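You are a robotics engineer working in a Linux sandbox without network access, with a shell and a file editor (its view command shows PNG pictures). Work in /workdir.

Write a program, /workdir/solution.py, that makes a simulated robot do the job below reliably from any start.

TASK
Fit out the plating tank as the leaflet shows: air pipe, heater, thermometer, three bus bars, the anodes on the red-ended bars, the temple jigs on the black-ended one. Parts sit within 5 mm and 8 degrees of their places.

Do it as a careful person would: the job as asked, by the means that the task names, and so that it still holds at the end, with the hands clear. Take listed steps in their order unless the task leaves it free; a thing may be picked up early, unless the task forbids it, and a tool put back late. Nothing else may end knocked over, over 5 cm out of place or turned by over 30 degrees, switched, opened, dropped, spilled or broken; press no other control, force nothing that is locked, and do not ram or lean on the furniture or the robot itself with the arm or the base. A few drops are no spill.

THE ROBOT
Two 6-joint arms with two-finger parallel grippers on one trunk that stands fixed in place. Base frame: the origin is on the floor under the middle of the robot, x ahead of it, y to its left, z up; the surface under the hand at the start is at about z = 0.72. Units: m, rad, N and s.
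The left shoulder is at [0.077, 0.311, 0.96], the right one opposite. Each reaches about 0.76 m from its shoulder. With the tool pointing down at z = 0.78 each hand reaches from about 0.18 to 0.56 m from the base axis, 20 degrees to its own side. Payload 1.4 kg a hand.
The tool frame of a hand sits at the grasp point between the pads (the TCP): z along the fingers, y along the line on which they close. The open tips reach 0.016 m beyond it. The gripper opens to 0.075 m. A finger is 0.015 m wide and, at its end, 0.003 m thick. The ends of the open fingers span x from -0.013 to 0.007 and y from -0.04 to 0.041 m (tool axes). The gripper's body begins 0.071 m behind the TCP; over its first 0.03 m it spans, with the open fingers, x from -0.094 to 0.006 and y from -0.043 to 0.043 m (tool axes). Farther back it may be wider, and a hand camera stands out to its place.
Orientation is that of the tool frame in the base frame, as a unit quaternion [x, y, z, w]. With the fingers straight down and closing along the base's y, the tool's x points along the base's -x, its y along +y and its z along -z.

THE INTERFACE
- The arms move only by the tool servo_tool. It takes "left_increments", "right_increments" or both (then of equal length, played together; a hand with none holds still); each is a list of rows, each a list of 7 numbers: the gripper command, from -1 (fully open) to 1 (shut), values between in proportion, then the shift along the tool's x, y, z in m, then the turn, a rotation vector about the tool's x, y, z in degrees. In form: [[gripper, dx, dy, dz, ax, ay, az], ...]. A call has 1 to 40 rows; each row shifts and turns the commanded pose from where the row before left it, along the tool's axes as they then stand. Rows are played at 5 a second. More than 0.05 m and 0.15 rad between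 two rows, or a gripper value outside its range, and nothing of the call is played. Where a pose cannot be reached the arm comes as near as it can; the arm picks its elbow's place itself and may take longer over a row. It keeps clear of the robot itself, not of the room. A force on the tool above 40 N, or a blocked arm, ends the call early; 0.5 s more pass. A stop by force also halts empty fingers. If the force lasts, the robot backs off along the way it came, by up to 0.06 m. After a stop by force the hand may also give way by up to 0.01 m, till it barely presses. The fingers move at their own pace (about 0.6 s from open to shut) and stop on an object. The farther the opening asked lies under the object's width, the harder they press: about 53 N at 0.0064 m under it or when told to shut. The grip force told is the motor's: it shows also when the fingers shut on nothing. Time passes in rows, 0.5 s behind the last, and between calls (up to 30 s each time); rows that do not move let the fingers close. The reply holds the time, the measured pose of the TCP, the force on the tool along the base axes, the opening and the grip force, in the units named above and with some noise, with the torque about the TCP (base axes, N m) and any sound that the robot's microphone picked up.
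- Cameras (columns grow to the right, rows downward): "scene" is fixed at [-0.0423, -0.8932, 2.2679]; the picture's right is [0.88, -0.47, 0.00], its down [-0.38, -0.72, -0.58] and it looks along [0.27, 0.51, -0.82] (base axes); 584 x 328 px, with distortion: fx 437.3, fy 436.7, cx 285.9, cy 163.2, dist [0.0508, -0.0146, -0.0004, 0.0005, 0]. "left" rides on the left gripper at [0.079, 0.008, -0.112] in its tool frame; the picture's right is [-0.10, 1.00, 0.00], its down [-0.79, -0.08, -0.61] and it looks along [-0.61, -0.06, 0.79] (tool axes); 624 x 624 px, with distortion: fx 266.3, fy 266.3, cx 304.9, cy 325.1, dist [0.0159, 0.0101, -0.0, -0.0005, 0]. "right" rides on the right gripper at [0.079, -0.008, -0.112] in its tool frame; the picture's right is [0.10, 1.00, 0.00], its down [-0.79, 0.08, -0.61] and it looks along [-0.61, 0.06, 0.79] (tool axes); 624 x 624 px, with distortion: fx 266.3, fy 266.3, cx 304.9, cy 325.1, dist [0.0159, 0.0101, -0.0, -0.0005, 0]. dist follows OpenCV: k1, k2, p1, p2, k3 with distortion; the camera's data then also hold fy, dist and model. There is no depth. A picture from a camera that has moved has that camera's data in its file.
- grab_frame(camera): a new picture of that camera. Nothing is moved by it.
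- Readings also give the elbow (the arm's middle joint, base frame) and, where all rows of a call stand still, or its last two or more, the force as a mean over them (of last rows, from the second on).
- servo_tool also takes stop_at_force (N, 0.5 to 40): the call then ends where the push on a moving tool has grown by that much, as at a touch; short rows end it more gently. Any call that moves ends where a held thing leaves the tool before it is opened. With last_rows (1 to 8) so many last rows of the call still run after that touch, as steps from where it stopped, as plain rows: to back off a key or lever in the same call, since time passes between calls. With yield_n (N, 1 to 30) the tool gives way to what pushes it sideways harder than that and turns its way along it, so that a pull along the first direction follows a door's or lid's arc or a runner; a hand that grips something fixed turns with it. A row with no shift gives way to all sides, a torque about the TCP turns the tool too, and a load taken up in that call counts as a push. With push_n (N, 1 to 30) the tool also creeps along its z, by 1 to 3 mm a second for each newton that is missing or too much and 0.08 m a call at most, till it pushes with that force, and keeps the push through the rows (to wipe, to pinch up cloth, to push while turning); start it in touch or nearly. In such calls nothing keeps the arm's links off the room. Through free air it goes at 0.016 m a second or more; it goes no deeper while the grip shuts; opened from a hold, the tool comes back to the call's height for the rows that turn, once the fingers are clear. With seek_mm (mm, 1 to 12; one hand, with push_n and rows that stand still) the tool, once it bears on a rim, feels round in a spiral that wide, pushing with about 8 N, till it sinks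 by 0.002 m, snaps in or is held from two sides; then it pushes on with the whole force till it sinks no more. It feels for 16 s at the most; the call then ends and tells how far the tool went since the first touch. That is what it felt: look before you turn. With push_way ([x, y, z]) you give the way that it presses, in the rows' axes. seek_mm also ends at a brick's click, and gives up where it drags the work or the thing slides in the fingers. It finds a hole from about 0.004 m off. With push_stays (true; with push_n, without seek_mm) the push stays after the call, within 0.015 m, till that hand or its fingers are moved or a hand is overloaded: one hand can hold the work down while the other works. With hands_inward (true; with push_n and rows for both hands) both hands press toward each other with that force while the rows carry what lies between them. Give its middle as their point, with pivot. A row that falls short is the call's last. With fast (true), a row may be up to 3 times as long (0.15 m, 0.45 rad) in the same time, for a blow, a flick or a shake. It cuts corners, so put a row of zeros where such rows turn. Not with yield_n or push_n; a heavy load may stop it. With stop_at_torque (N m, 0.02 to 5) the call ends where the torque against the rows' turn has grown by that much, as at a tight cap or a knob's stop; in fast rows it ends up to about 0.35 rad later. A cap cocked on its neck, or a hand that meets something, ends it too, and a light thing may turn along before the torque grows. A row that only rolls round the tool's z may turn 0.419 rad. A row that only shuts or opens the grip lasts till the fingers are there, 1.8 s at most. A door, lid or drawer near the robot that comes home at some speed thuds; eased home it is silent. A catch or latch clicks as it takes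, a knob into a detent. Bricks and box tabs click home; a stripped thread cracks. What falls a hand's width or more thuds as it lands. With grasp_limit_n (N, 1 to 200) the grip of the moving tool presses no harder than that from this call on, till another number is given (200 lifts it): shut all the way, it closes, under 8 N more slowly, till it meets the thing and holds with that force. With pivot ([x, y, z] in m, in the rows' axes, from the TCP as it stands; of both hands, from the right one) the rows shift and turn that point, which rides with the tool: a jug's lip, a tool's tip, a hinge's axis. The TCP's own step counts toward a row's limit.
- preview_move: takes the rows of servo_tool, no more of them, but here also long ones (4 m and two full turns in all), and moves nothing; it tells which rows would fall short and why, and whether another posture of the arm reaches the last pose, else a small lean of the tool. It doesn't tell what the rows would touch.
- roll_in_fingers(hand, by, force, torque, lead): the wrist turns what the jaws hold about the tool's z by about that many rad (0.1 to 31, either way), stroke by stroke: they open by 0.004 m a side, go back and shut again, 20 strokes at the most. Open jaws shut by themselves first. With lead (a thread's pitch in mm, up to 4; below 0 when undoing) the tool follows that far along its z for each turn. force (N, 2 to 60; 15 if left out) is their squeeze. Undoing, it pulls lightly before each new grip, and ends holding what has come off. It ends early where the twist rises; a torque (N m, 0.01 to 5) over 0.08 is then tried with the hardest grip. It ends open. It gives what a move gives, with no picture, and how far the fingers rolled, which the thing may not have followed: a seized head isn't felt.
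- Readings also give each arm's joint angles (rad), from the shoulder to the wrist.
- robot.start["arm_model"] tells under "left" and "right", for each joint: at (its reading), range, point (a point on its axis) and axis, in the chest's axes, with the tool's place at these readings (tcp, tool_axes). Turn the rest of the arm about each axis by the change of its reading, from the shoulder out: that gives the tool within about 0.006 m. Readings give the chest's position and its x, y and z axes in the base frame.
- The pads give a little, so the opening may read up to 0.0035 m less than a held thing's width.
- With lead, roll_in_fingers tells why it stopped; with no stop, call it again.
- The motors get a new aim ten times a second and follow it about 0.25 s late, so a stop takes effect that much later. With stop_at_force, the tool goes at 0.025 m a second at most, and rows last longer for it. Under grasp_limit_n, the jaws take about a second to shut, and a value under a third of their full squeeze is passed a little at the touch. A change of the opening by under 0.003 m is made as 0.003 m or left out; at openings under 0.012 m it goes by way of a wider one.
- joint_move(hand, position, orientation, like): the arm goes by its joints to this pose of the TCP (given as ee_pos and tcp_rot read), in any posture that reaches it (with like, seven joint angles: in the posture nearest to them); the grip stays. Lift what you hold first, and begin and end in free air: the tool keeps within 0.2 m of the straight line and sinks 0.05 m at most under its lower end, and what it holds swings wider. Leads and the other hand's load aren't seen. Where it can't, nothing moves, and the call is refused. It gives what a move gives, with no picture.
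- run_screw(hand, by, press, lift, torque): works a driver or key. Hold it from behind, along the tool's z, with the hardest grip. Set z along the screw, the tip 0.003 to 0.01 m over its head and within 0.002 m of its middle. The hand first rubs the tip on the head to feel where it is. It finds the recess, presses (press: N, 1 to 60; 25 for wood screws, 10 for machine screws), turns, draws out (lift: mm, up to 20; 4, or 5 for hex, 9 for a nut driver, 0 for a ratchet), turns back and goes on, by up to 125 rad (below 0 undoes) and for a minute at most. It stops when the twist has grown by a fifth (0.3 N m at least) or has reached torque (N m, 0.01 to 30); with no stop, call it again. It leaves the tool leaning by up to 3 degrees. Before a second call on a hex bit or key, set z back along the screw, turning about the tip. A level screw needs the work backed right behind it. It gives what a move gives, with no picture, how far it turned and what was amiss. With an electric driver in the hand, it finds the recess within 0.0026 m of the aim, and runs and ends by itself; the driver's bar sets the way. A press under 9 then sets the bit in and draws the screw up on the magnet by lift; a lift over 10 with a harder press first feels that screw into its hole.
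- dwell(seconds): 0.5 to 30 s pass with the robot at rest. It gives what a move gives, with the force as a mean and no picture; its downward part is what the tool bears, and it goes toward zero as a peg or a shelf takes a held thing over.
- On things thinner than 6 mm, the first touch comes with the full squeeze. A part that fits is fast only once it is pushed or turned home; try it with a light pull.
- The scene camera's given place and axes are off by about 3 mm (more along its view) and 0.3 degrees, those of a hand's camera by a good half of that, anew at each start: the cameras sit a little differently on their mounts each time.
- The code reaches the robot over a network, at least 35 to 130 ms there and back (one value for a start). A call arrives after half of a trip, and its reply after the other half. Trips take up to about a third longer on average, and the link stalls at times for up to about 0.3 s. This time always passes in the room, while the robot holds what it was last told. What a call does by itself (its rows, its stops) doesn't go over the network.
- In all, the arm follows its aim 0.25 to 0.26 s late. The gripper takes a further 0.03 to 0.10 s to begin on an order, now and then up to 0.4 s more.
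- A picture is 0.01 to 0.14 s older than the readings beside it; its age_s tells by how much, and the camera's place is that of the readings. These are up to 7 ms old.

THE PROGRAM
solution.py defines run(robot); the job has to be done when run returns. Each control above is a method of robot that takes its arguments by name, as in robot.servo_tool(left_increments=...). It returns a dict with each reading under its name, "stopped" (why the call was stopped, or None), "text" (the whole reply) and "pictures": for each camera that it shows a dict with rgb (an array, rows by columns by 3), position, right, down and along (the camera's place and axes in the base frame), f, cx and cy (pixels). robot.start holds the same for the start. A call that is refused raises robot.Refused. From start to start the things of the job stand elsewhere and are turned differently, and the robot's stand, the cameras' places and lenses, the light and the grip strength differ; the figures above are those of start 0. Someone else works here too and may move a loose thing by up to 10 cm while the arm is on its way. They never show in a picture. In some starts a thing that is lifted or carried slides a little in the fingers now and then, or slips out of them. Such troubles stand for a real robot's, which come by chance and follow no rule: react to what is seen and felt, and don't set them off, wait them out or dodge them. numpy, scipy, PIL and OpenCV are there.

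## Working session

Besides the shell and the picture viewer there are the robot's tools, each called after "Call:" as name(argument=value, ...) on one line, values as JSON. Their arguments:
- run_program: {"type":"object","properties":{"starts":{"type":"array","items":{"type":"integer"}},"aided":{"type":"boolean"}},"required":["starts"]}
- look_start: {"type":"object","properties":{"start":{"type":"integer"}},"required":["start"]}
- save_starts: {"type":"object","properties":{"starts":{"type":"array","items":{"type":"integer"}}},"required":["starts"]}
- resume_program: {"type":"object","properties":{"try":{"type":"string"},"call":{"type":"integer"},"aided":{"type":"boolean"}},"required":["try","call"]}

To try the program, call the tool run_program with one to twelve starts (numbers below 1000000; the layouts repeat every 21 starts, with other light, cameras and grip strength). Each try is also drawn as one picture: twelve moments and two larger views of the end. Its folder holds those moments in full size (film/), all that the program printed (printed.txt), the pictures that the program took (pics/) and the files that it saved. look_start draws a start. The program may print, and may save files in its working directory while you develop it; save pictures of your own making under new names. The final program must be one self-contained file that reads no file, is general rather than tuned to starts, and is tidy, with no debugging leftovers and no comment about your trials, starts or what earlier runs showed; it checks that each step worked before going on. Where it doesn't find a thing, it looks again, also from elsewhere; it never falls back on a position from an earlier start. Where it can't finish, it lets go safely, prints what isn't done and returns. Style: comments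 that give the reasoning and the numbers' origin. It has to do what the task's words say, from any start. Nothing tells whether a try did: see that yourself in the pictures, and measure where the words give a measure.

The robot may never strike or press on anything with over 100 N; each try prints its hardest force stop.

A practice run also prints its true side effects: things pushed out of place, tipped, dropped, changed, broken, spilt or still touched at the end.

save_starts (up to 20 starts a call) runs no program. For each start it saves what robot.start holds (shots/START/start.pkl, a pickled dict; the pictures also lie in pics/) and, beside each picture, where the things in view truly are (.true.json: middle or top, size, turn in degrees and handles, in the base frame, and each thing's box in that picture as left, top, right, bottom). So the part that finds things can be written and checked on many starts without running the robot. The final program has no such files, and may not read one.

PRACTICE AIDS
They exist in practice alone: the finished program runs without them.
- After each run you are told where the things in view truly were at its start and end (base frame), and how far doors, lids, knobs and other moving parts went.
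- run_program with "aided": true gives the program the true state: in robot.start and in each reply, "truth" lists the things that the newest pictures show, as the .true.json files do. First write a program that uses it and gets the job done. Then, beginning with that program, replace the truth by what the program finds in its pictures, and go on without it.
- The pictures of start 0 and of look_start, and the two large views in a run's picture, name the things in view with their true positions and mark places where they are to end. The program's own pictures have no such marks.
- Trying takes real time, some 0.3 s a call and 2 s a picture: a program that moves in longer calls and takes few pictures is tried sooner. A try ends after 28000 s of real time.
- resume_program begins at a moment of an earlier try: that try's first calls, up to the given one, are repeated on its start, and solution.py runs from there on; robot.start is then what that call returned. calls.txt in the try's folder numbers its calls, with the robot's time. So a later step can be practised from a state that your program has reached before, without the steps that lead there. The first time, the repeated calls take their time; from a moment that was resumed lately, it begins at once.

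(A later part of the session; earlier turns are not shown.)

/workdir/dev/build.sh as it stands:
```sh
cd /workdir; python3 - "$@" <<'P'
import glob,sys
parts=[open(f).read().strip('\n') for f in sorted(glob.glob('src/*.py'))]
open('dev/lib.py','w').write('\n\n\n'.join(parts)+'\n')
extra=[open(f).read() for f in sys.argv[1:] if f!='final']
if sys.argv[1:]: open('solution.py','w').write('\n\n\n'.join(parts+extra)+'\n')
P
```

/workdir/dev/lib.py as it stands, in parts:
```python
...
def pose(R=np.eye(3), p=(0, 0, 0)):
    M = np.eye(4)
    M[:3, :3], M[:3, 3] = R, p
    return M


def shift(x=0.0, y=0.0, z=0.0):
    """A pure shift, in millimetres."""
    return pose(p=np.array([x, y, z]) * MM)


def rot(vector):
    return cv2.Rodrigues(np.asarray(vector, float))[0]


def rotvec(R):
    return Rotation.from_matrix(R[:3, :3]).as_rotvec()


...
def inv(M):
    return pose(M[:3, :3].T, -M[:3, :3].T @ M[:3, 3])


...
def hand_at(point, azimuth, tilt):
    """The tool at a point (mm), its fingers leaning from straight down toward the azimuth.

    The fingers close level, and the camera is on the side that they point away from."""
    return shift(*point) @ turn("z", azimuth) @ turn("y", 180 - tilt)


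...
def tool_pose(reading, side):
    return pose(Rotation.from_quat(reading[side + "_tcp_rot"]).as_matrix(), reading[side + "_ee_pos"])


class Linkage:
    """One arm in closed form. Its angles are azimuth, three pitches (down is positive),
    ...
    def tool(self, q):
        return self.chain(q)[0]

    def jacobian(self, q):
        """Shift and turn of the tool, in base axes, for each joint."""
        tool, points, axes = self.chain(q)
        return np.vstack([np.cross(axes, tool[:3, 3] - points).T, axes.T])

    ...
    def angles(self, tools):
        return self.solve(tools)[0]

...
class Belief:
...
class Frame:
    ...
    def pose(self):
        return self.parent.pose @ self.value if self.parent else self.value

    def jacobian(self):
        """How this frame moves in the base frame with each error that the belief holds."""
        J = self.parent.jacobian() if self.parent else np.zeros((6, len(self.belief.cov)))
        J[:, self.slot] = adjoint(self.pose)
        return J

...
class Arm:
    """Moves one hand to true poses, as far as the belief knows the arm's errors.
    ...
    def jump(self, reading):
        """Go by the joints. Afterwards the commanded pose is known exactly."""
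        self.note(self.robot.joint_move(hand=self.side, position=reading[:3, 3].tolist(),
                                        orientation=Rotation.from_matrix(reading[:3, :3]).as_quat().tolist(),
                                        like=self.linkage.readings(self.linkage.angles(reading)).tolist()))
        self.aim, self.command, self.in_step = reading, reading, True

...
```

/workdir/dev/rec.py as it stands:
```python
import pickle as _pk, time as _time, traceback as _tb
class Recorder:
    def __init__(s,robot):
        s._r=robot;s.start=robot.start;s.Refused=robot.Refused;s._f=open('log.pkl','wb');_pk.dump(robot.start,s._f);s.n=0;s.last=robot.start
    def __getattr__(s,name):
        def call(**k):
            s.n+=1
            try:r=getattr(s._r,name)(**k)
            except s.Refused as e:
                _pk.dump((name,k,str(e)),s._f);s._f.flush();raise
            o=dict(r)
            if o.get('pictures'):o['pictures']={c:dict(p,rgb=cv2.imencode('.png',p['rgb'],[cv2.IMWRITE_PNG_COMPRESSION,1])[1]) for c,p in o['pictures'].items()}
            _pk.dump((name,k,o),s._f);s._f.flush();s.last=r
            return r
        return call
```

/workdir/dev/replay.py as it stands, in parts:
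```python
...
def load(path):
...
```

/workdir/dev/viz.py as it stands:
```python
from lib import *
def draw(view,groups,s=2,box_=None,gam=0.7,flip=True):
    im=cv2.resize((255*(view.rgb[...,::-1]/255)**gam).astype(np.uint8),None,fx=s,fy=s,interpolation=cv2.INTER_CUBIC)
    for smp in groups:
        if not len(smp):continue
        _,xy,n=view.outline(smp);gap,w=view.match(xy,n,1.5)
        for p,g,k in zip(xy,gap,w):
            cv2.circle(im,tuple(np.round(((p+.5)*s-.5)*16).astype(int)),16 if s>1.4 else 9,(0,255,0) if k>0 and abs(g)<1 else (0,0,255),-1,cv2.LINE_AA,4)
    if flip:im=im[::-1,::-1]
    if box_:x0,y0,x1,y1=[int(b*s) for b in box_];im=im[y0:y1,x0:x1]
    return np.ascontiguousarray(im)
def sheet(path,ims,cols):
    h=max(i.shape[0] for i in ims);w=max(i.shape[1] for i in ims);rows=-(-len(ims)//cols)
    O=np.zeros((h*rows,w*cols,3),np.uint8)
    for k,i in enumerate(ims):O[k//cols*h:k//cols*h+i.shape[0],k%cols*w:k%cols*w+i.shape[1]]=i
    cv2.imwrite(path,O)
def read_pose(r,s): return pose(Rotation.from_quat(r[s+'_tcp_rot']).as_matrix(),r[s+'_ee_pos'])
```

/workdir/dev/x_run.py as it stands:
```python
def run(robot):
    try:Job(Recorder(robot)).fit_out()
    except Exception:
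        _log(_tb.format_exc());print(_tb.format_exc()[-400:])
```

```bash
cd /workdir && grep -v "play" runs/011_start5/trace.txt | cut -c1-190 | sed -n 1,110p
```

```text
  6 LOOK l  | []
  10 LOOK r tank 0.78 anode 0.80 heate 0.66 | []
  14 LOOK l tank 0.83 anode 0.84 jig s 0.75 bar r 0.80 air p 0.77 | []
  18 LOOK r tank 0.85 jig s 0.83 anode 0.80 heate 0.75 bar r 0.86 | []
18 PICK air pipe right az 120 tilt 43 lean 0
  21 LOOK r jig s 0.80 tank 0.73 bar r 0.84 anode 0.85 heate 0.75 air p 0.89 | [0.89]
      air pipe grip[-0.5 -6.2 78.4][-1.1 0.1 -0.6] true[2.2 0.4 -0.3] tilt 0
  24 LOOK r jig s 0.75 tank 0.71 bar r 0.81 air p 0.86 anode 0.90 heate 0.75 | [0.86]
      air pipe grip[0.3 -5.8 33.8][-0.8 0.0 -0.6] true[2.0 0.4 -0.3] tilt 0
  31 LOOK r jig s 0.74 tank 0.63 air p 0.89 bar r 0.78 heate 0.74 anode 0.80 | [0.89]
      air pipe grip[0.4 0.4 1.0][0.2 -0.1 -0.1] true[2.0 0.4 -0.3] tilt 0
  34 LOOK r jig s 0.74 tank 0.66 bar r 0.80 heate 0.74 anode 0.84 | [0.86]
      air pipe grip[0.0 0.4 -0.4][0.3 0.3 0.2] true[2.3 0.0 -0.7] tilt 0
37 PUT air pipe
  41 LOOK r anode 0.75 tank 0.90 | [0.83]
      air pipe seat[-0.7 -0.3 135.6][-0.1 0.3 0.5] sd[0.3 0.5 0.5] grip[0.5 0.4 -0.3][0.4 0.3 0.2] true[1.2 -0.5 -0.9] tilt 1
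  45 LOOK r anode 0.74 tank 0.91 | [0.83]
      air pipe seat[0.0 0.1 125.1][-0.1 -0.2 0.1] sd[0.3 0.4 0.4] grip[0.6 0.4 -0.2][0.4 0.2 0.2] true[0.7 -0.5 -1.2] tilt 0
  57 LOOK r tank 0.87 anode 0.76 | [0.85]
      air pipe seat[-1.3 1.0 15.2][0.2 -0.0 0.0] sd[0.2 0.3 0.3] grip[0.5 0.5 -0.2][0.4 0.2 0.2] true[1.0 -0.3 -0.4] tilt 1
  72 LOOK r tank 0.90 anode 0.77 | [0.79]
      air pipe seat[1.0 0.4 0.3][0.2 -0.2 -0.1] sd[0.3 0.3 0.3] grip[0.5 0.5 -0.2][0.4 0.2 0.2] true[0.8 -0.3 -0.4] tilt 0
  80 LOOK r anode 0.78 tank 0.89 | [0.81]
      air pipe seat[0.6 0.7 -0.1][-0.2 -0.2 -0.2] sd[0.4 0.5 0.5] grip[2.0 -1.0 35.2][0.4 -0.1 0.3] true[1.0 -0.6 -0.1] tilt 0
81 PICK heater left az 80 tilt 46 lean 0
  85 LOOK l anode 0.72 tank 0.68 heate 0.86 bar r 0.67 jig s 0.76 | [0.78]
      heater grip[-1.3 -2.5 80.8][-1.0 -0.2 1.1] true[1.2 -0.6 -2.8] tilt 0
  88 LOOK l anode 0.72 tank 0.62 heate 0.83 bar r 0.64 jig s 0.74 | [0.72]
      heater grip[-1.1 -1.8 30.7][-0.6 0.0 0.7] true[1.1 -0.6 -2.9] tilt 0
  94 LOOK l anode 0.66 heate 0.85 tank 0.61 bar r 0.66 jig s 0.81 | [0.73]
      heater grip[0.1 0.8 -1.1][0.4 -0.1 -0.3] true[1.0 -0.6 -2.9] tilt 0
  105 LOOK l heate 0.86 anode 0.72 tank 0.61 bar r 0.63 jig s 0.79 | [0.74]
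      heater grip[0.4 -2.2 -2.2][-0.0 -0.3 -0.1] true[0.5 -0.8 -2.7] tilt 0
113 PUT heater
  116 LOOK l tank 0.91 | [0.75]
      heater seat[1.1 -4.1 105.4][-0.7 0.1 -0.8] sd[0.4 0.8 0.4] grip[0.6 -1.7 -2.3][0.0 -0.4 -0.0] true[0.8 -0.2 -2.6] tilt 0
  121 LOOK l tank 0.91 | [0.76]
      heater seat[1.1 0.3 98.9][0.0 -0.1 0.1] sd[0.3 0.6 0.3] grip[0.6 -1.6 -2.3][0.0 -0.4 -0.0] true[1.2 -0.8 -3.1] tilt 1
  125 LOOK l tank 0.91 | [0.75]
      heater seat[0.5 -0.4 85.9][-0.2 0.0 0.1] sd[0.3 0.5 0.3] grip[0.5 -1.5 -2.2][0.1 -0.4 0.0] true[0.9 -0.6 -3.1] tilt 0
  141 LOOK l tank 0.86 anode 0.71 | [0.57]
      heater seat[-0.0 0.9 -0.2][0.3 -0.1 0.2] sd[0.2 0.5 0.2] grip[0.3 -1.5 -2.2][0.1 -0.4 0.0] true[1.4 -0.8 -3.0] tilt 1
  149 LOOK l tank 0.90 anode 0.76 | [0.71]
      heater seat[-0.2 -0.1 -0.0][-0.7 -0.2 0.2] sd[0.4 1.0 0.4] grip[-0.8 -3.4 29.5][0.8 -0.2 0.1] true[2.9 -0.0 -3.2] tilt 0
150 PICK thermometer right az 140 tilt 40 lean 0
  154 LOOK r anode 0.74 tank 0.81 heate 0.84 | [0.86]
      thermometer grip[0.8 -2.3 85.9][-1.1 -0.6 0.8] true[1.5 -0.9 -1.0] tilt 0
  157 LOOK r anode 0.74 heate 0.81 tank 0.75 | [0.79]
      thermometer grip[0.7 -0.9 35.0][-0.4 -0.3 0.5] true[1.5 -1.0 -1.1] tilt 0
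  164 LOOK r anode 0.73 heate 0.80 tank 0.73 | [0.61]
      thermometer grip[0.2 0.6 -1.4][0.2 0.0 0.1] true[1.5 -1.1 -1.1] tilt 0
  171 LOOK r anode 0.71 heate 0.78 tank 0.74 | [0.69]
      thermometer grip[-1.1 0.4 2.6][-1.7 0.6 -0.4] true[0.0 0.5 -1.5] tilt 0
180 PUT thermometer
  183 LOOK r tank 0.87 anode 0.77 heate 0.88 | [0.69]
      thermometer seat[0.8 -3.1 108.7][-2.0 0.4 -0.8] sd[0.8 0.6 0.4] grip[-0.6 1.3 2.7][-0.1 0.0 -0.4] true[0.5 -1.6 -1.1] tilt 2
  188 LOOK r tank 0.88 anode 0.73 heate 0.83 | [0.66]
      thermometer seat[0.6 0.7 99.2][0.1 0.3 0.0] sd[0.6 0.5 0.4] grip[-0.8 1.2 2.7][-0.2 0.0 -0.4] true[0.7 -1.3 -1.6] tilt 1
  195 LOOK r tank 0.87 anode 0.75 heate 0.91 | [0.73]
      thermometer seat[-0.3 -2.9 92.8][-0.3 -0.4 0.3] sd[0.6 0.4 0.3] grip[-0.6 1.2 2.8][-0.2 0.0 -0.4] true[0.3 -1.3 -1.2] tilt 1
  208 LOOK r tank 0.78 heate 0.88 jig s 0.67 anode 0.83 | [0.26]
      thermometer seat[0.1 -7.3 0.5][-1.5 -0.2 -0.1] sd[0.5 0.4 0.3] grip[-0.5 1.2 2.8][-0.2 0.0 -0.4] true[-24.7 -25.4 18.1] tilt 50
  216 LOOK r tank 0.85 heate 0.88 anode 0.75 jig s 0.70 | [0.05]
      thermometer seat[-0.6 -7.6 1.2][-1.6 -0.1 -0.1] sd[1.3 1.2 1.6] grip[0.0 -0.5 37.0][-0.4 -0.1 -0.3] true[-33.5 117.9 -70.6] tilt 89
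217 PICK bus bar right az 180 tilt 28 lean 15
  220 LOOK r tank 0.87 anode 0.77 bar r 0.76 heate 0.83 | [0.94]
      bus bar grip[-2.8 -1.2 184.9][0.5 0.1 -0.6] true[1.3 -0.2 -0.2] tilt 0
  223 LOOK r tank 0.79 bar r 0.73 anode 0.65 heate 0.89 | [0.82]
      bus bar grip[0.4 -1.6 34.7][-0.2 -0.4 -0.4] true[1.5 -0.3 -0.3] tilt 0
  230 LOOK r tank 0.91 bar r 0.57 heate 0.86 anode 0.50 | [0.8]
      bus bar grip[1.0 -0.9 -0.9][-0.2 -0.2 0.0] true[1.4 -0.3 -0.3] tilt 0
  241 LOOK r anode 0.75 tank 0.89 bar r 0.80 | [0.84]
      bus bar grip[-0.3 0.3 -0.5][-0.7 -0.7 0.2] true[2.0 -0.2 -0.6] tilt 0
246 PUT bus bar
  249 LOOK r tank 0.86 heate 0.86 anode 0.71 | [0.76]
      bus bar seat[-0.4 -9.2 54.3][13.2 0.1 -0.0] sd[1.9 0.3 1.1] grip[-0.4 -0.2 -0.1][-0.3 -0.8 0.2] true[0.6 -0.7 -2.2] tilt 13
  259 LOOK r tank 0.86 heate 0.90 anode 0.49 | [0.71]
      bus bar seat[2.6 -5.0 44.1][14.1 -0.5 -0.0] sd[1.9 0.3 1.0] grip[-0.5 -0.2 0.0][-0.3 -0.9 0.2] true[0.7 -1.3 -2.0] tilt 14
  267 LOOK r tank 0.85 heate 0.93 | [0.57]
      bus bar seat[-0.3 -0.4 14.9][15.4 -0.0 -0.0] sd[1.9 0.2 1.0] grip[-0.5 -0.2 0.2][-0.1 -0.8 0.2] true[1.9 -0.8 -3.7] tilt 15
  279 LOOK r tank 0.87 heate 0.94 | [0.65]
      bus bar seat[-2.0 -1.9 4.7][15.2 0.4 0.0] sd[1.9 0.2 0.9] grip[-0.5 -0.3 0.4][-0.1 -0.7 0.2] true[1.1 -1.6 -4.5] tilt 15
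  287 LOOK r tank 0.86 heate 0.86 anode 0.53 | [0.78]
      bus bar seat[-2.5 0.9 5.4][8.9 1.5 0.1] sd[2.2 0.2 1.2] grip[-1.7 0.4 33.9][5.9 -1.9 0.3] true[0.4 -1.7 -5.3] tilt 0
288 PICK bus bar right az 180 tilt 28 lean 6
  291 LOOK r tank 0.88 anode 0.81 bar r 0.82 heate 0.76 | [0.95]
      bus bar grip[3.0 -1.7 182.8][0.7 -1.0 -0.1] true[1.8 -0.5 -0.2] tilt 0
  294 LOOK r anode 0.77 bar r 0.82 tank 0.78 | [0.8]
      bus bar grip[0.7 -2.1 35.1][0.6 -0.6 0.1] true[1.7 -0.5 -0.2] tilt 0
  300 LOOK r bar r 0.80 anode 0.80 tank 0.93 | [0.77]
      bus bar grip[-0.7 -1.0 -0.8][-0.3 -0.2 0.0] true[1.5 -0.4 -0.2] tilt 0
  311 LOOK r anode 0.82 bar r 0.81 tank 0.95 heate 0.51 | [0.87]
      bus bar grip[0.0 0.1 0.1][-0.8 -0.3 0.1] true[1.2 0.8 -0.4] tilt 0
316 PUT bus bar
  320 LOOK r tank 0.76 heate 0.83 bar r 0.72 | [0.78]
      bus bar seat[2.7 -6.7 53.0][4.4 -0.7 0.3] sd[1.9 0.4 1.0] grip[0.1 0.1 -0.1][-0.2 0.2 0.1] true[0.8 0.1 0.6] tilt 5
  327 LOOK r tank 0.76 heate 0.91 bar r 0.71 | [0.78]
      bus bar seat[1.4 -1.9 44.2][5.8 -0.3 0.2] sd[1.8 0.3 1.0] grip[0.1 0.1 -0.2][-0.2 0.4 0.1] true[0.8 -0.2 0.4] tilt 6
  336 LOOK r tank 0.78 heate 0.84 bar r 0.71 | [0.79]
      bus bar seat[0.1 0.6 15.8][6.2 -0.1 -0.2] sd[1.8 0.3 0.9] grip[0.1 0.0 -0.4][-0.1 0.5 0.1] true[1.2 -0.4 -0.1] tilt 6
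  350 LOOK r tank 0.75 heate 0.81 | [0.78]
      bus bar seat[-0.1 -0.4 1.1][6.2 0.0 0.3] sd[1.8 0.2 0.8] grip[0.1 0.0 -0.6][-0.0 0.5 0.2] true[1.1 0.3 -0.4] tilt 6
  358 LOOK r tank 0.75 heate 0.82 bar r 0.70 anode 0.60 | [0.92]
      bus bar seat[0.2 0.6 1.4][1.5 -0.2 0.1] sd[2.1 0.2 1.1] grip[0.2 -1.0 34.2][4.6 0.6 0.4] true[1.2 0.6 -0.7] tilt 0
359 PICK bus bar right az 180 tilt 25 lean 0
  362 LOOK r tank 0.86 anode 0.76 bar r 0.83 heate 0.77 | [0.94]
      bus bar grip[-0.1 -3.4 183.8][0.2 -0.0 0.5] true[1.8 -0.7 -0.3] tilt 0
  365 LOOK r tank 0.62 anode 0.72 bar r 0.81 | [0.79]
      bus bar grip[0.5 -3.4 33.6][0.3 -0.3 0.4] true[1.5 -0.6 -0.3] tilt 0
  373 LOOK r bar r 0.84 anode 0.85 tank 0.71 | [0.73]
```

```bash
cd /workdir && sed -n '/188 LOOK/,/216 LOOK/p;/249 LOOK/,/287 LOOK/p' runs/011_start5/trace.txt | grep play | cut -c1-170;  sed -n '/ PUT bus/h;//!H;${x;p}' runs/011_start5/trace.txt | cut -c1-170 | head -32
```

```text
    189 r play1 at [567 -210 962] miss [0.8 0.2 -0.9] [0.3 -0.2 0.1] trim [2.9 -0.1 3.4] F [3 -0 -2] w 25.5  
    190 r play1 at [566 -208 964] miss [0.6 1.5 0.4] [-0.2 -0.4 0.0] trim [2.4 -0.2 4.0] F [10 -0 2] w 25.5  
    191 r play1 at [567 -211 964] miss [0.8 -0.7 0.6] [-0.1 -0.3 -0.1] trim [2.1 -1.1 3.7] F [4 0 -1] w 25.5  
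    192 r play1 at [566 -210 963] miss [0.3 0.5 0.2] [-0.2 -0.3 -0.0] trim [1.6 -0.7 3.3] F [10 1 0] w 25.5  
    193 r play1 at [564 -211 955] miss [-2.4 -0.8 1.7] [-0.2 0.5 -0.1] trim [1.4 -1.0 3.2] F [-7 0 -2] w 25.5  
    196 r play1 at [566 -212 955] miss [-0.5 0.1 2.6] [-0.2 -0.2 0.1] trim [2.8 -0.5 2.0] F [-3 0 1] w 25.5  
    197 r play1 at [567 -212 954] miss [0.1 -0.2 1.4] [-0.2 -0.1 0.1] trim [3.1 -0.6 0.5] F [-3 -1 -0] w 25.5  
    198 r play1 at [567 -212 951] miss [0.3 -0.7 -1.5] [-0.2 -0.2 -0.0] trim [3.1 -0.5 -0.4] F [3 1 2] w 25.5  
    199 r play1 at [567 -212 951] miss [0.4 -0.8 -1.5] [-0.3 -0.4 -0.0] trim [2.9 -0.1 0.5] F [6 1 2] w 25.5  
    200 r play1 at [570 -212 955] miss [3.7 -0.7 2.2] [-0.1 -1.0 -0.0] trim [2.6 0.4 1.4] F [-10 0 -2] w 25.5  
    201 r play1 at [568 -212 955] miss [1.6 -0.6 2.0] [0.0 -0.4 -0.0] trim [0.4 0.8 0.1] F [-10 -1 -2] w 25.5  
    202 r play1 at [567 -212 953] miss [0.1 -0.3 0.5] [-0.0 -0.0 0.0] trim [-0.6 1.2 -1.1] F [1 1 2] w 25.5  
    203 r play1 at [567 -209 947] miss [0.1 3.2 2.7] [0.9 -0.0 0.0] trim [-0.7 1.4 -1.4] F [0 -0 5] w 25.5  
    204 r play1 at [571 -207 945] miss [4.4 4.9 9.7] [1.7 -1.2 0.5] trim [-0.7 -0.6 -3.0] F [1 -0 10] w 25.5  
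    205 r play1 at [574 -205 944] miss [6.7 6.1 8.7] [2.3 -2.0 0.9] trim [-2.5 -2.6 -6.0] F [1 1 12] w 25.5  
    206 r play1 at [560 -212 862] miss [-7.2 -0.3 0.1] [-0.2 1.8 -0.2] trim [-3.4 -3.2 -5.3] F [-2 0 10] w 25.5  
    209 r play1 at [560 -210 862] miss [-0.0 1.0 1.0] [0.3 -0.1 0.1] trim [0.0 0.0 0.0] F [3 -0 0] w 25.5  
    210 r play2 at [560 -210 862] miss [-0.1 0.8 0.9] [0.1 0.0 -0.0] trim [0.0 0.0 0.0] F [1 -0 1] w 42.6  
    211 r play1 at [561 -211 868] miss [1.0 -0.8 -3.5] [0.1 -0.2 0.0] trim [0.1 -0.5 -0.6] F [0 1 -4] w 42.6  
    212 r play1 at [560 -211 879] miss [0.5 -0.7 -1.0] [-0.0 -0.3 0.1] trim [-0.5 -0.0 1.6] F [1 -0 -3] w 42.6  
    213 r play1 at [560 -209 889] miss [0.6 1.1 0.1] [0.0 -0.3 0.2] trim [-0.9 0.4 2.1] F [0 0 -4] w 42.6  
    214 r play1 at [560 -209 899] miss [0.4 1.2 0.4] [-0.0 -0.2 0.2] trim [-1.2 -0.3 2.1] F [1 1 -3] w 42.6  
    250 r play1 at [592 -105 888] miss [-3.4 -0.8 -3.7] [0.1 1.5 -0.3] trim [4.7 0.3 0.7] F [6 2 -0] w 5.8  
    251 r play1 at [593 -104 886] miss [-1.7 -0.6 -5.9] [-0.4 0.7 -0.1] trim [6.3 0.8 2.9] F [5 2 -4] w 5.8  
    252 r play1 at [596 -103 889] miss [0.5 0.1 -2.9] [-0.1 0.1 -0.0] trim [5.2 0.8 4.6] F [-2 -1 -5] w 5.8  
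    253 r play1 at [596 -104 889] miss [1.0 -0.7 -2.5] [-0.1 0.0 -0.0] trim [4.2 0.6 5.6] F [1 0 -5] w 5.8  
    254 r play1 at [594 -104 891] miss [-0.7 -1.0 -1.2] [-0.1 0.2 -0.0] trim [3.1 0.9 6.2] F [14 3 -1] w 5.8  
    255 r play1 at [594 -103 891] miss [-1.2 0.6 -1.3] [-0.1 0.2 -0.0] trim [3.1 1.3 6.1] F [12 4 -3] w 5.8  
    256 r play1 at [597 -102 897] miss [1.7 1.6 5.0] [0.2 -0.6 -0.0] trim [3.4 0.9 6.1] F [-11 -2 -4] w 5.8  
    257 r play1 at [591 -105 889] miss [-4.1 -1.6 -2.4] [-0.4 0.9 -0.1] trim [2.4 -0.1 3.0] F [8 2 -0] w 5.8  
    260 r play1 at [596 -103 896] miss [1.6 -1.0 3.7] [0.0 -0.2 -0.1] trim [5.1 0.5 4.5] F [-12 -4 -4] w 5.8  
    261 r play1 at [594 -103 893] miss [0.2 -1.3 0.8] [-0.1 0.3 -0.0] trim [4.2 1.1 2.3] F [3 1 -0] w 5.8  
    262 r play1 at [594 -102 893] miss [-0.2 -0.5 0.3] [-0.1 0.3 -0.0] trim [4.1 1.9 1.8] F [0 -1 -0] w 5.8  
    263 r play1 at [593 -102 882] miss [-1.3 -0.3 0.8] [-0.1 0.3 0.0] trim [4.2 2.2 1.6] F [1 -0 1] w 5.8  
    264 r play1 at [592 -102 867] miss [-2.1 -0.6 -3.1] [-0.2 0.4 0.0] trim [5.0 2.4 1.2] F [5 1 -0] w 5.8  
    265 r play1 at [594 -101 859] miss [-1.1 0.3 -0.1] [-0.1 0.0 0.0] trim [5.8 2.5 3.0] F [3 0 -0] w 5.8  
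    268 r play1 at [594 -101 857] miss [0.8 -0.0 -1.6] [-0.1 -0.2 -0.1] trim [5.8 1.8 2.6] F [6 2 -1] w 5.8  
    269 r play1 at [598 -100 862] miss [4.2 0.6 2.9] [0.2 -0.9 -0.0] trim [5.3 1.8 3.6] F [-9 -3 -3] w 5.8  
    270 r play1 at [593 -101 856] miss [-0.7 -0.1 -2.9] [-0.1 0.0 0.1] trim [2.8 1.5 1.8] F [-6 -2 -4] w 5.8  
    271 r play1 at [596 -101 860] miss [1.7 0.1 0.9] [0.0 -0.4 0.0] trim [3.2 1.6 3.5] F [-4 -2 -3] w 5.8  
    272 r play1 at [595 -100 860] miss [1.5 1.0 1.4] [-0.1 -0.3 0.1] trim [2.2 1.5 3.0] F [-10 -3 -3] w 5.8  
    273 r play1 at [594 -101 859] miss [0.5 0.2 0.1] [-0.0 -0.1 -0.0] trim [1.3 0.9 2.2] F [-9 -3 -3] w 5.8  
    274 r play1 at [593 -102 855] miss [-1.6 -1.2 0.0] [-0.1 0.4 -0.1] trim [1.0 0.7 2.1] F [-1 -1 -2] w 5.8  
    275 r play1 at [594 -101 852] miss [-0.4 -0.3 0.6] [-0.0 0.5 -0.0] trim [2.0 1.5 2.1] F [-13 -4 -2] w 5.8  
    276 r play1 at [594 -100 849] miss [0.2 0.8 2.3] [0.5 0.1 0.0] trim [2.2 1.7 1.7] F [8 3 4] w 5.8  
    277 r play1 at [594 -99 849] miss [-0.2 1.7 2.9] [0.4 -0.2 -0.0] trim [2.1 1.2 0.4] F [7 2 6] w 5.8  
    280 r play1 at [594 -99 849] miss [0.4 0.4 0.6] [0.2 -0.0 -0.0] trim [0.0 0.0 0.0] F [-4 -2 -1] w 5.8  
    281 r play2 at [593 -98 849] miss [-0.1 0.7 0.5] [0.1 -0.1 0.1] trim [0.0 0.0 0.0] F [6 2 1] w 21.7  
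    282 r play1 at [596 -98 856] miss [2.3 1.0 -1.9] [0.2 -0.3 0.0] trim [0.1 -0.4 -0.3] F [-1 -1 -2] w 21.7  
    283 r play1 at [595 -98 867] miss [1.5 0.6 0.1] [0.1 -0.2 -0.0] trim [-1.3 -1.0 0.9] F [-2 -1 -2] w 21.7  
    284 r play1 at [592 -98 874] miss [-0.7 0.4 -2.6] [-0.1 0.2 0.1] trim [-2.2 -1.4 0.8] F [1 -1 -3] w 21.7  
    285 r play1 at [594 -99 884] miss [0.6 -0.5 -0.7] [-0.1 0.1 -0.1] trim [-1.8 -1.6 2.4] F [0 1 -3] w 21.7  
383 PUT bus bar
    384 r play38 at [498 -94 898] miss [-3.1 -0.2 1.6] [-0.4 0.7 -0.3] trim [0.0 0.0 0.0] F [-0 -0 0] w 5.2  
  386 LOOK r tank 0.82 bar r 0.81 heate 0.83 anode 0.67 | [0.49]
      bus bar seat[-0.9 -3.1 54.3][-0.7 0.1 1.0] sd[1.8 0.3 1.1] grip[-0.2 -0.4 -0.8][-0.4 -0.8 -1.3] true[0.4 -1.6 -18.7] tilt 1
    387 r play1 at [499 -94 885] miss [-2.0 0.2 -2.6] [0.0 0.8 0.8] trim [1.7 -0.3 -0.9] F [8 3 -1] w 5.2  
    388 r play1 at [502 -94 886] miss [0.6 0.7 -1.6] [0.2 0.4 0.4] trim [2.9 -0.4 0.7] F [-6 -1 -4] w 5.2  
    389 r play1 at [501 -94 885] miss [-0.2 0.1 -2.6] [0.1 0.4 -0.1] trim [2.5 -0.8 1.7] F [12 4 -1] w 5.2  
    390 r play1 at [500 -94 887] miss [-0.6 -0.1 -1.4] [-0.2 -0.0 0.0] trim [2.6 -0.8 3.3] F [11 2 -2] w 5.2  
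    391 r play1 at [502 -94 887] miss [0.9 -0.0 -1.5] [-0.2 -0.3 -0.1] trim [2.9 -0.8 4.1] F [-0 -1 -5] w 5.2  
    392 r play1 at [502 -95 888] miss [1.3 -0.7 -0.6] [-0.1 -0.5 -0.2] trim [2.3 -0.8 5.0] F [1 0 -6] w 5.2  
    393 r play1 at [503 -93 891] miss [2.1 0.8 2.4] [-0.1 -0.7 -0.1] trim [1.5 -0.3 5.3] F [-3 -1 -6] w 5.2  
    394 r play1 at [502 -94 891] miss [1.2 -0.1 2.5] [-0.1 -0.2 -0.1] trim [0.3 -0.8 3.9] F [-7 -3 -4] w 5.2  
  396 LOOK r tank 0.83 bar r 0.81 heate 0.80 anode 0.44 | [0.45]
      bus bar seat[0.3 0.6 47.2][0.2 -0.2 -0.1] sd[1.8 0.3 1.1] grip[-0.2 -0.4 -0.8][-0.4 -0.8 -1.3] true[0.9 -2.0 -18.6] tilt 2
    397 r play1 at [502 -94 891] miss [1.4 -0.6 2.1] [-0.2 -0.3 -0.2] trim [0.1 -0.7 2.4] F [-3 -1 -2] w 5.2  
    398 r play1 at [499 -96 887] miss [-2.0 -1.8 -1.6] [-0.4 0.4 -0.2] trim [-0.7 -0.4 1.1] F [5 1 -2] w 5.2  
    399 r play1 at [500 -95 887] miss [-1.1 -1.5 -1.2] [-0.3 0.3 -0.2] trim [0.5 0.7 2.1] F [6 2 -2] w 5.2  
    400 r play1 at [500 -95 887] miss [-1.1 -0.8 -1.3] [-0.3 0.2 -0.1] trim [1.2 1.6 2.8] F [7 2 -2] w 5.2  
    401 r play1 at [502 -94 890] miss [1.5 0.1 1.5] [0.0 -0.3 -0.1] trim [1.9 2.1 3.6] F [-7 -2 -4] w 5.2  
    402 r play1 at [502 -93 890] miss [1.1 0.6 1.5] [0.4 -0.1 -0.2] trim [1.0 2.1 2.7] F [2 1 0] w 5.2  
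    403 r play1 at [499 -94 886] miss [-1.7 -0.4 -2.0] [0.1 0.5 -0.0] trim [0.4 1.7 1.8] F [8 3 -1] w 5.2  
    404 r play1 at [499 -94 887] miss [-2.0 0.4 -1.7] [0.1 0.3 0.0] trim [1.3 2.0 3.0] F [6 2 -3] w 5.2  
    405 r play1 at [500 -93 880] miss [0.4 0.1 3.9] [0.2 -0.1 0.0] trim [2.5 1.7 4.0] F [1 0 0] w 5.2  
    406 r play1 at [499 -93 869] miss [-1.0 0.3 2.9] [0.2 0.1 0.1] trim [2.3 1.7 1.7] F [-1 -1 0] w 5.2  
    407 r play1 at [499 -92 864] miss [-1.9 1.2 9.2] [0.8 0.4 0.0] trim [2.9 1.6 -0.0] F [2 -1 15] w 5.2  
    408 r play1 at [499 -92 863] miss [-2.0 1.3 7.9] [0.8 0.2 -0.0] trim [4.2 0.8 -5.5] F [0 -3 20] w 5.2  
Traceback (most recent call last):
  File "solution.py", line 1465, in run
    try:Job(Recorder(robot)).fit_out()
        ~~~~~~~~~~~~~~~~~~~~~~~~~~~~^^
  File "solution.py", line 1382, in fit_out
    self.move(bar, in_tank(0, v, 117.7))
```

```bash
cd /workdir && cat > dev/show.py <<'E'
import sys,cv2,numpy as np
sys.path.insert(0,'dev')
from viz import sheet
run=sys.argv[1];ns=[a for a in sys.argv[2:] if a.isdigit()]
ims=[]
for n in ns:
    im=cv2.imread('runs/%s/look/%04d.jpg'%(run,int(n)))
    im=im[170:] if 'full' not in sys.argv else im
    cv2.putText(im,n,(5,20),0,.6,(255,255,0),2);ims.append(im)
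sheet('v/a.png',ims,3)
E
python3 dev/show.py 011_start5 195 241 267 279 386 141; sed -n '/373 LOOK/,/383 PUT/p' runs/011_start5/trace.txt | cut -c1-170
```

```text
  373 LOOK r bar r 0.84 anode 0.85 tank 0.71 | [0.73]
      bus bar grip[-1.0 -1.2 0.1][-0.1 0.0 0.1] true[1.4 -0.6 -0.2] tilt 0
    374 r play1 at [358 -86 745] miss [-0.3 0.3 -0.8] [-0.0 0.2 0.0] trim [0.2 0.4 -2.4] F [-2 -0 3] w 21.5  
    375 r play2 at [358 -86 745] miss [0.0 0.2 -1.1] [0.2 -0.0 -0.1] trim [0.2 0.4 -2.4] F [2 2 4] w 5.8  
  377 LOOK r bar r 0.81 anode 0.84 tank 0.71 | [0.82]
      bus bar grip[-0.3 -0.1 -1.2][-0.8 -0.4 0.0] true[1.2 -1.0 -0.7] tilt 0
    378 r play1 at [359 -87 750] miss [0.6 -0.6 -5.2] [0.1 -0.1 -0.2] trim [0.4 0.1 -2.0] F [1 1 -7] w 5.8  
    379 r play1 at [357 -87 753] miss [-0.9 -0.5 -1.9] [-0.1 0.2 -0.0] trim [0.1 0.4 1.1] F [-0 0 -6] w 5.8  
    380 r play1 at [359 -86 764] miss [1.1 0.3 -0.2] [0.2 -0.0 -0.3] trim [0.6 0.7 2.3] F [-1 1 -4] w 6.7  
    381 r play1 at [357 -86 772] miss [-1.2 0.4 -0.8] [0.1 0.3 -0.0] trim [0.0 0.5 2.4] F [1 1 -7] w 5.2  
    382 r play1 at [359 -86 782] miss [0.2 0.9 0.6] [0.1 0.2 -0.1] trim [0.7 0.3 2.8] F [1 1 -6] w 5.2  
    383 r play1 at [359 -87 789] miss [0.3 -0.0 -0.4] [0.1 0.3 -0.3] trim [0.6 -0.2 2.5] F [0 1 -6] w 5.2  
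383 PUT bus bar
```

View /workdir/v/a.png

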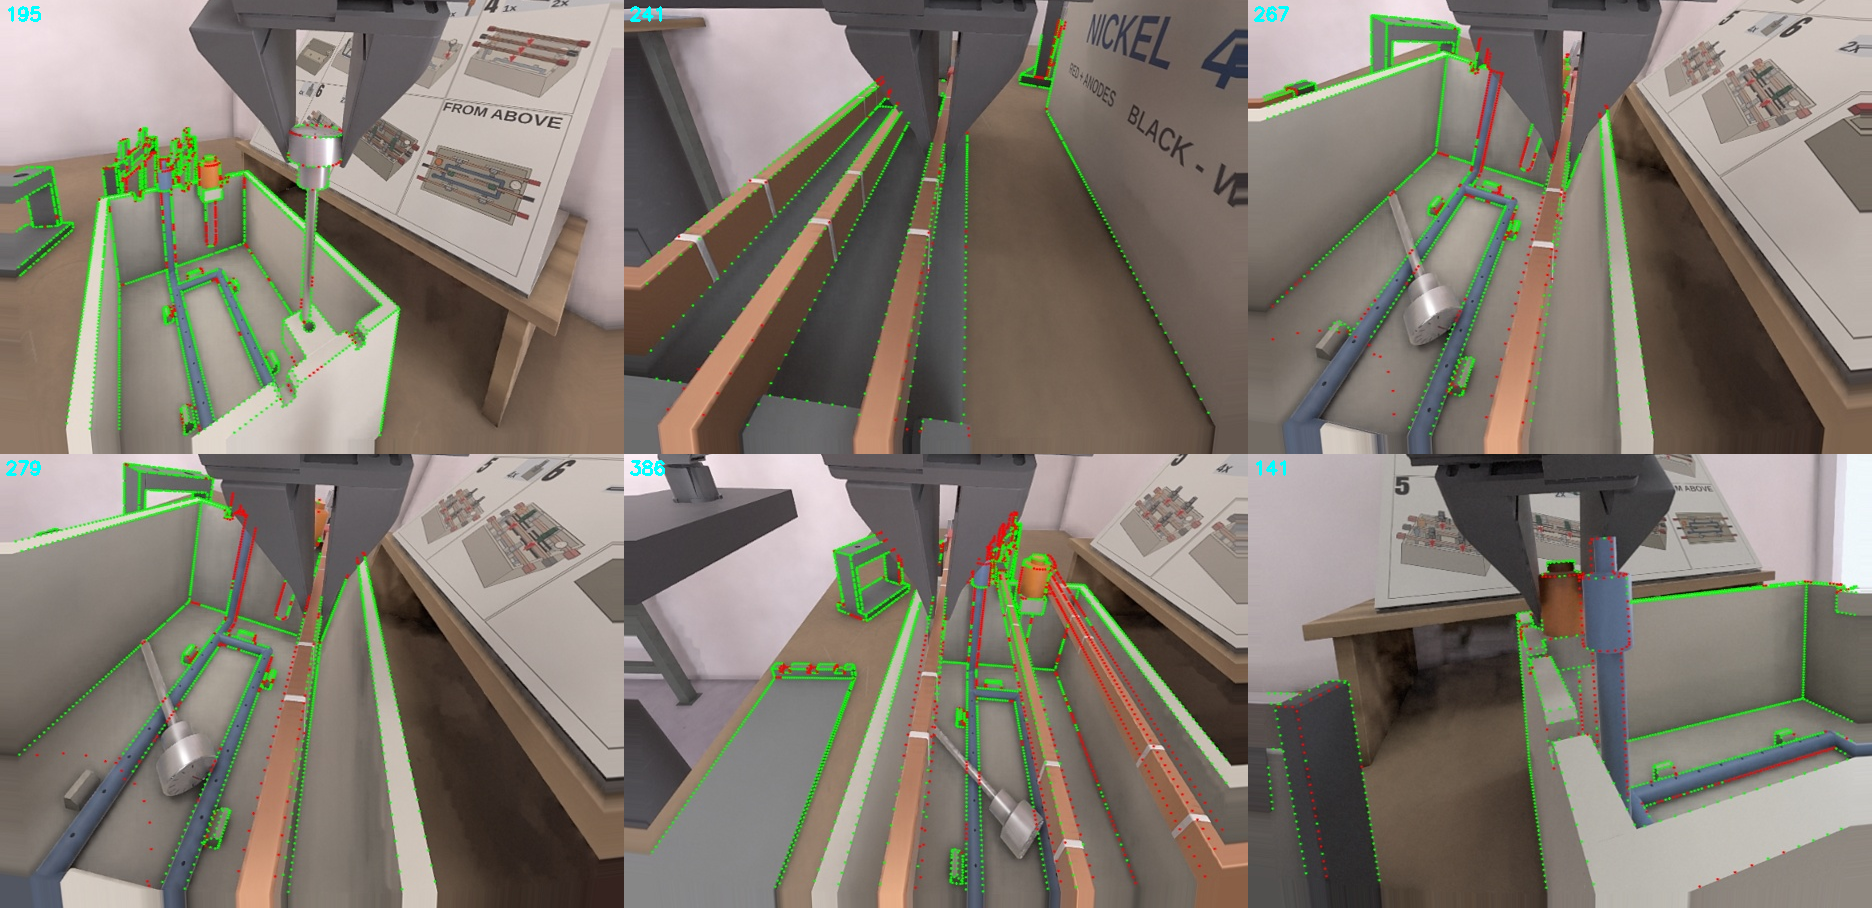

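```bash
cd /workdir && cat > dev/joints.py <<'E'
import sys;sys.path.insert(0,'dev')
from lib import *;from replay import *
np.set_printoptions(linewidth=220,suppress=True,precision=1,formatter={'float':lambda x:'%5.1f'%x})
def series(run,side):
    st,calls=load('runs/'+run);L=Linkage(st,side);cmd=L.tool(L.at_start);out=[]
    for n,(name,k,o) in enumerate(calls,1):
        if isinstance(o,str) or name=='grab_frame':continue
        mine=False
        if name=='joint_move' and k['hand']==side:cmd=pose(Rotation.from_quat(k['orientation']).as_matrix(),k['position']);mine=True
        rows=k.get(side+'_increments',[])
        for r in rows:cmd=cmd@pose(rot(np.radians(r[4:])),r[1:4]);mine=True
        rd=tool_pose(o,side);q=L.angles(rd)
        tau=L.jacobian(q).T@np.r_[o[side+'_wrist_force'],o[side+'_torque']]
        out.append(dict(n=n,name=name,mine=mine,rows=len(rows),t=o['clock'],qc=L.angles(cmd),q=q,tau=tau,cmd=cmd,read=rd,L=L))
    return out
if __name__=='__main__':
    S=[s for s in series(sys.argv[1],sys.argv[2]) if int(sys.argv[3])<=s['n']<=int(sys.argv[4])];q0=S[0]['q']
    for s in S:print(s['n'],s['name'][0],'%.1f'%s['t'],'cmd',(s['qc']-q0)*1e3,'q',(s['q']-q0)*1e3,'tau',s['tau']*10)
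E
python3 dev/joints.py 011_start5 right 247 277;python3 dev/joints.py 011_start5 right 181 204
```

```text
247 s 319.0 cmd [ -0.6  13.7 -19.7 -20.4  -6.4 -10.7] q [  0.0   0.0   0.0   0.0   0.0   0.0] tau [  0.1   0.4   1.4   2.0   0.8   1.0]
248 d 320.1 cmd [ -0.6  13.7 -19.7 -20.4  -6.4 -10.7] q [ -0.1   1.4   1.0  -8.4   0.8  -1.7] tau [  4.0  16.8  21.6  16.9   1.5   3.4]
250 s 321.5 cmd [ -2.1   9.8  23.2 -76.4 -16.4 -15.7] q [ -3.1  13.4  22.3 -44.1  -5.8  -2.8] tau [ -1.1  -1.6 -12.3 -13.6   0.3  -1.8]
251 s 322.4 cmd [ -0.5   1.4  34.0 -92.1 -20.4 -19.5] q [ -0.0   8.2  43.0 -69.8 -15.9  -8.9] tau [  0.4  15.8  -0.7  -9.5   0.1  -1.1]
252 s 323.2 cmd [ -0.5  -2.9  34.4 -87.1 -17.1 -17.0] q [  0.0   6.7  37.5 -74.1 -15.2  -9.6] tau [ -4.1  31.1  23.2   9.6  -1.6   1.7]
253 s 324.0 cmd [ -0.8  -6.1  35.9 -83.6 -15.5 -16.1] q [ -2.0   5.8  38.2 -75.2 -13.6 -11.0] tau [ -2.3  28.0  14.7   1.3  -1.3   0.8]
254 s 324.8 cmd [  0.3  -8.4  36.8 -80.0 -14.9 -14.5] q [ -1.6  -1.7  45.7 -72.7 -12.6 -10.9] tau [ -8.5  -6.5 -29.8 -31.7  -2.9  -5.5]
255 s 325.6 cmd [  0.9  -6.5  33.4 -78.1 -14.9 -13.3] q [  1.6  -1.9  46.6 -74.4 -14.0  -7.7] tau [ -4.1   5.6 -20.3 -27.1  -2.0  -4.1]
256 s 326.4 cmd [  0.1  -4.6  29.8 -75.5 -14.2 -13.8] q [  2.0  -1.9  26.4 -68.1 -14.6  -7.9] tau [  9.7  30.8  39.1  28.6   2.9   4.9]
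257 s 327.3 cmd [ -1.1  -3.3  37.0 -77.1 -13.3 -14.8] q [  0.2  -4.1  50.5 -62.5 -14.9  -8.9] tau [ -5.8  -4.6 -18.2 -18.6  -1.4  -3.2]
258 d 328.4 cmd [ -1.1  -3.3  37.0 -77.1 -13.3 -14.8] q [  0.9  -2.8  48.1 -61.6 -15.1  -8.2] tau [  0.3  26.1  24.7  14.5  -0.1   2.1]
260 s 331.1 cmd [  0.6  -2.5  31.4 -82.8 -12.5 -14.6] q [  0.6  -0.0  23.7 -60.3 -14.7  -9.1] tau [  1.1  28.7  40.8  32.4   0.0   5.9]
261 s 331.9 cmd [  2.0  -3.3  41.2 -89.4 -12.3 -14.5] q [  0.6   4.3  24.4 -55.6 -14.1 -10.8] tau [ -2.9   0.4  -5.2  -6.4  -1.0  -1.0]
262 s 332.7 cmd [  3.3  -6.8  50.8 -99.0 -12.4 -13.3] q [  2.3   3.8  27.4 -58.6 -14.8  -9.2] tau [ -8.9   2.2   1.5   0.8  -3.1   0.1]
263 s 333.6 cmd [  3.4  -4.9  90.8 -140.6 -12.4 -13.3] q [  2.8   3.4  67.5 -94.0 -14.6  -9.4] tau [ -4.0  -4.9  -3.6  -1.1  -1.2   0.3]
264 s 334.6 cmd [  3.5  -2.4 134.0 -192.4 -12.4 -12.8] q [  3.2   4.2 125.7 -153.0 -14.8  -9.0] tau [ -5.6  -1.7  -9.9  -9.7  -2.0  -1.3]
265 s 335.6 cmd [  3.6   2.8 163.5 -232.2 -12.2 -12.2] q [  4.6   5.2 159.1 -197.1 -15.8  -7.6] tau [ -3.8  -0.6  -5.0  -4.8  -1.1  -1.0]
266 d 336.7 cmd [  3.6   2.8 163.5 -232.2 -12.2 -12.2] q [  4.2   6.6 157.6 -205.3 -14.2  -7.6] tau [ -4.4   1.8  -3.4  -4.5  -1.7  -1.5]
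268 s 338.0 cmd [  3.5   3.0 165.1 -230.8  -9.2 -12.1] q [  5.1   6.9 165.2 -209.7 -15.9  -7.7] tau [ -3.6  -2.0 -13.6 -13.4  -1.6  -2.3]
269 s 338.9 cmd [  3.2   2.1 162.4 -225.4  -7.1 -12.3] q [  3.6   7.3 151.1 -208.7 -13.9  -9.3] tau [  4.1  26.8  34.8  24.0   0.4   4.0]
270 s 339.7 cmd [  3.6   1.2 167.6 -220.4  -6.4 -11.6] q [  4.6   4.6 173.1 -211.3 -12.7  -9.6] tau [  1.5  26.4  27.9  16.8  -0.3   2.8]
271 s 340.6 cmd [  3.3   1.7 159.9 -214.0  -6.3 -10.7] q [  3.8   6.4 157.2 -204.7 -13.5  -9.2] tau [ -3.4  20.3  20.1  11.2  -1.8   1.9]
272 s 341.5 cmd [  3.5   1.2 161.6 -211.7  -5.8 -10.0] q [  5.8   9.0 149.6 -198.0 -15.0  -9.4] tau [  5.6  27.9  37.6  26.5   1.5   4.0]
273 s 342.2 cmd [  2.3  -0.7 167.6 -213.4  -4.5  -9.2] q [  4.5   6.8 158.0 -201.5 -13.9  -8.0] tau [  1.8  25.6  33.4  23.0  -0.5   2.8]
274 s 343.1 cmd [  2.4   2.2 178.3 -227.1  -4.6  -9.2] q [  2.9   7.4 170.4 -207.2 -12.7  -6.3] tau [ -2.3  10.3   9.5   5.3  -1.1   0.8]
275 s 344.0 cmd [  3.0   6.1 188.6 -245.0  -4.8 -10.3] q [  3.1  18.2 163.7 -210.1 -10.9  -7.4] tau [  4.4  27.1  42.6  32.3   0.8   5.4]
276 s 344.8 cmd [  3.4   5.6 208.6 -268.7  -5.8 -10.6] q [  2.6  13.6 185.4 -236.7  -4.6  -6.1] tau [ -1.3 -31.3 -36.1 -22.0  -2.1  -3.3]
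277 s 345.5 cmd [  4.1   7.5 213.9 -274.6 -11.0 -11.8] q [  5.4   9.2 196.4 -247.5  -8.8  -3.4] tau [ -5.1 -40.4 -38.9 -20.2  -2.2  -2.7]
181 s 248.9 cmd [  1.2   5.8  -5.8  -8.7  11.8 -11.9] q [  0.0   0.0   0.0   0.0   0.0   0.0] tau [  3.8  -5.2   1.8   5.0   1.6   1.8]
182 d 249.9 cmd [  1.2   5.8  -5.8  -8.7  11.8 -11.9] q [ -0.2   2.9  -4.0  -0.4   3.2  -1.7] tau [  5.5  -5.4   4.1   7.7   1.9   1.9]
184 s 251.3 cmd [  5.3 -13.4  65.7 -84.6   1.6 -23.9] q [  3.9  -0.2  51.6 -55.9   1.8 -12.7] tau [ -6.4  -5.5 -23.8 -20.3  -2.3  -1.4]
185 s 252.1 cmd [  6.0 -23.4  75.7 -101.9  -1.8 -26.3] q [  3.7 -14.8  69.8 -83.2   3.6 -16.6] tau [ -3.6  -3.9 -23.7 -20.8  -1.9  -2.0]
186 s 252.9 cmd [  6.8 -24.6  74.7 -101.8  -6.3 -26.4] q [  4.2 -16.9  72.4 -88.1   2.9 -17.9] tau [ -6.6  10.4  -0.2  -4.9  -2.7  -0.3]
187 d 253.9 cmd [  6.8 -24.6  74.7 -101.8  -6.3 -26.4] q [  4.9 -17.1  72.2 -88.3   0.7 -17.8] tau [ -1.9   6.9  -0.1  -3.1  -1.0   0.2]
189 s 255.0 cmd [ 10.3 -25.0  70.9 -95.7 -10.0 -26.1] q [  6.9 -16.4  69.9 -86.6   1.9 -17.5] tau [ -3.7   8.0  -1.4  -5.1  -2.0  -0.5]
190 s 255.8 cmd [ 11.1 -25.5  68.4 -90.8 -13.8 -26.0] q [ 13.0 -19.6  69.2 -85.9 -10.3 -16.4] tau [-10.9  -8.5 -28.8 -23.8  -3.1  -2.7]
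191 s 256.6 cmd [  7.8 -23.8  66.0 -86.2 -10.5 -26.5] q [  7.5 -19.5  68.6 -84.6  -8.1 -17.5] tau [ -1.9   5.2  -5.8  -8.2  -1.2  -0.8]
192 s 257.4 cmd [  7.8 -22.3  64.1 -82.5  -8.5 -26.4] q [  9.7 -21.1  72.7 -87.3  -8.9 -17.4] tau [ -5.0  -0.8 -22.7 -21.7  -2.5  -2.5]
193 s 258.4 cmd [  6.4 -18.5  97.6 -116.3  -6.0 -26.3] q [  7.3 -18.9  97.5 -99.9  -7.8 -18.4] tau [  5.6  13.7  25.0  18.1   1.7   3.4]
194 d 259.4 cmd [  6.4 -18.5  97.6 -116.3  -6.0 -26.3] q [  7.6 -18.7  97.2 -100.0  -8.8 -21.2] tau [  6.6  11.0  22.6  16.9   1.8   2.4]
196 s 260.6 cmd [  3.1 -14.0 100.2 -127.4  -3.5 -23.6] q [  6.1 -17.7  98.7 -111.5  -8.5 -19.4] tau [  4.4  -5.3   3.3   6.3   1.9   1.6]
197 s 261.3 cmd [  2.3 -11.1 101.5 -131.2  -1.3 -22.1] q [  5.5 -14.5  98.0 -113.7  -8.2 -19.9] tau [ -1.2   2.4   9.8   8.9  -0.4   1.1]
198 s 262.1 cmd [  1.7 -10.2 103.5 -133.5   0.7 -20.4] q [  4.2 -15.2 111.5 -128.7  -7.6 -18.5] tau [  0.6 -11.3 -14.9  -8.4   0.1  -0.6]
199 s 262.9 cmd [  2.1  -8.9  97.4 -127.1   2.4 -19.5] q [  4.5 -16.4 113.5 -131.4  -8.9 -20.2] tau [ -2.2  -8.9 -18.7 -13.2  -0.8  -1.0]
200 s 263.7 cmd [  2.2  -6.9  90.0 -118.9   4.9 -17.6] q [  4.0 -13.0  98.1 -130.6  -7.9 -19.3] tau [ 10.7  10.0  29.0  22.6   2.9   2.3]
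201 s 264.5 cmd [  2.7  -7.0  92.0 -111.3   6.8 -16.2] q [  3.4 -12.7  95.1 -118.2  -4.7 -17.6] tau [  3.6  11.3  30.7  23.8   0.4   2.1]
202 s 265.2 cmd [  3.6  -7.4  95.8 -111.2   6.7 -15.8] q [  4.1 -12.9  99.1 -115.9  -4.1 -18.2] tau [  4.8 -10.1  -9.5  -4.1   1.5  -0.3]
203 s 266.4 cmd [  3.4  -4.6 126.6 -144.8   6.9 -16.2] q [  5.8 -12.1 127.8 -151.6   8.5  -7.8] tau [ -0.6 -24.5 -17.0  -3.4   1.2   0.4]
204 s 267.4 cmd [  2.6   0.6 158.2 -177.9  -0.8 -21.9] q [  3.7  -9.7 143.4 -191.6  24.4  -8.0] tau [ -2.1 -46.4 -33.4  -8.4   3.3   1.0]
```

```bash
cd /workdir
cat > dev/x_id.py <<'E'
def run(robot):
    robot=Recorder(robot);belief=Belief();arms=[Arm(robot,belief,s) for s in('left','right')]
    L,R=arms
    L.jump(hand_at((480,200,960),-10,40));R.jump(hand_at((600,-110,940),90,35))
    def call(seq):
        "seq: list of (cartesian mm xyz, joint mrad) offsets from base pose"
        rows={}
        for a in arms:
            out=[]
            for d,j in seq:
                G=a.linkage.tool(a.linkage.angles(shift(*d)@a.aim)+np.array(j)*1e-3);D=inv(a.command)@G;a.command=G
                out.append([-1.0,*D[:3,3].tolist(),*np.degrees(rotvec(D)).tolist()])
            rows[a.side+'_increments']=out
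        robot.servo_tool(**rows)
    Z=[0]*6;z=lambda h:((0,0,h),Z)
    for _ in range(2):robot.dwell(seconds=.5)
    for _ in range(4):call([z(0)])
    robot.dwell(seconds=3)
    for h in(10,0):
        for _ in range(5):call([z(h)])
    for h in(10,0):
        call([z(h)]*12)
        for _ in range(2):call([z(h)])
    for a,b in((0,10),(10,0)):
        call([z(h) for h in np.linspace(a,b,21)[1:]])
        for _ in range(2):call([z(b)])
    for h in [*range(1,9),*range(7,-1,-1)]:call([z(h)])
    for k in(4,3,2):
        for h in [*range(1,8),*range(6,-8,-1),*range(-6,1)]:call([((0,0,0),np.eye(6)[k]*h*(5 if k>2 else 3))])
E
bash dev/build.sh dev/rec.py dev/x_id.py
```

```text
(no output)
```

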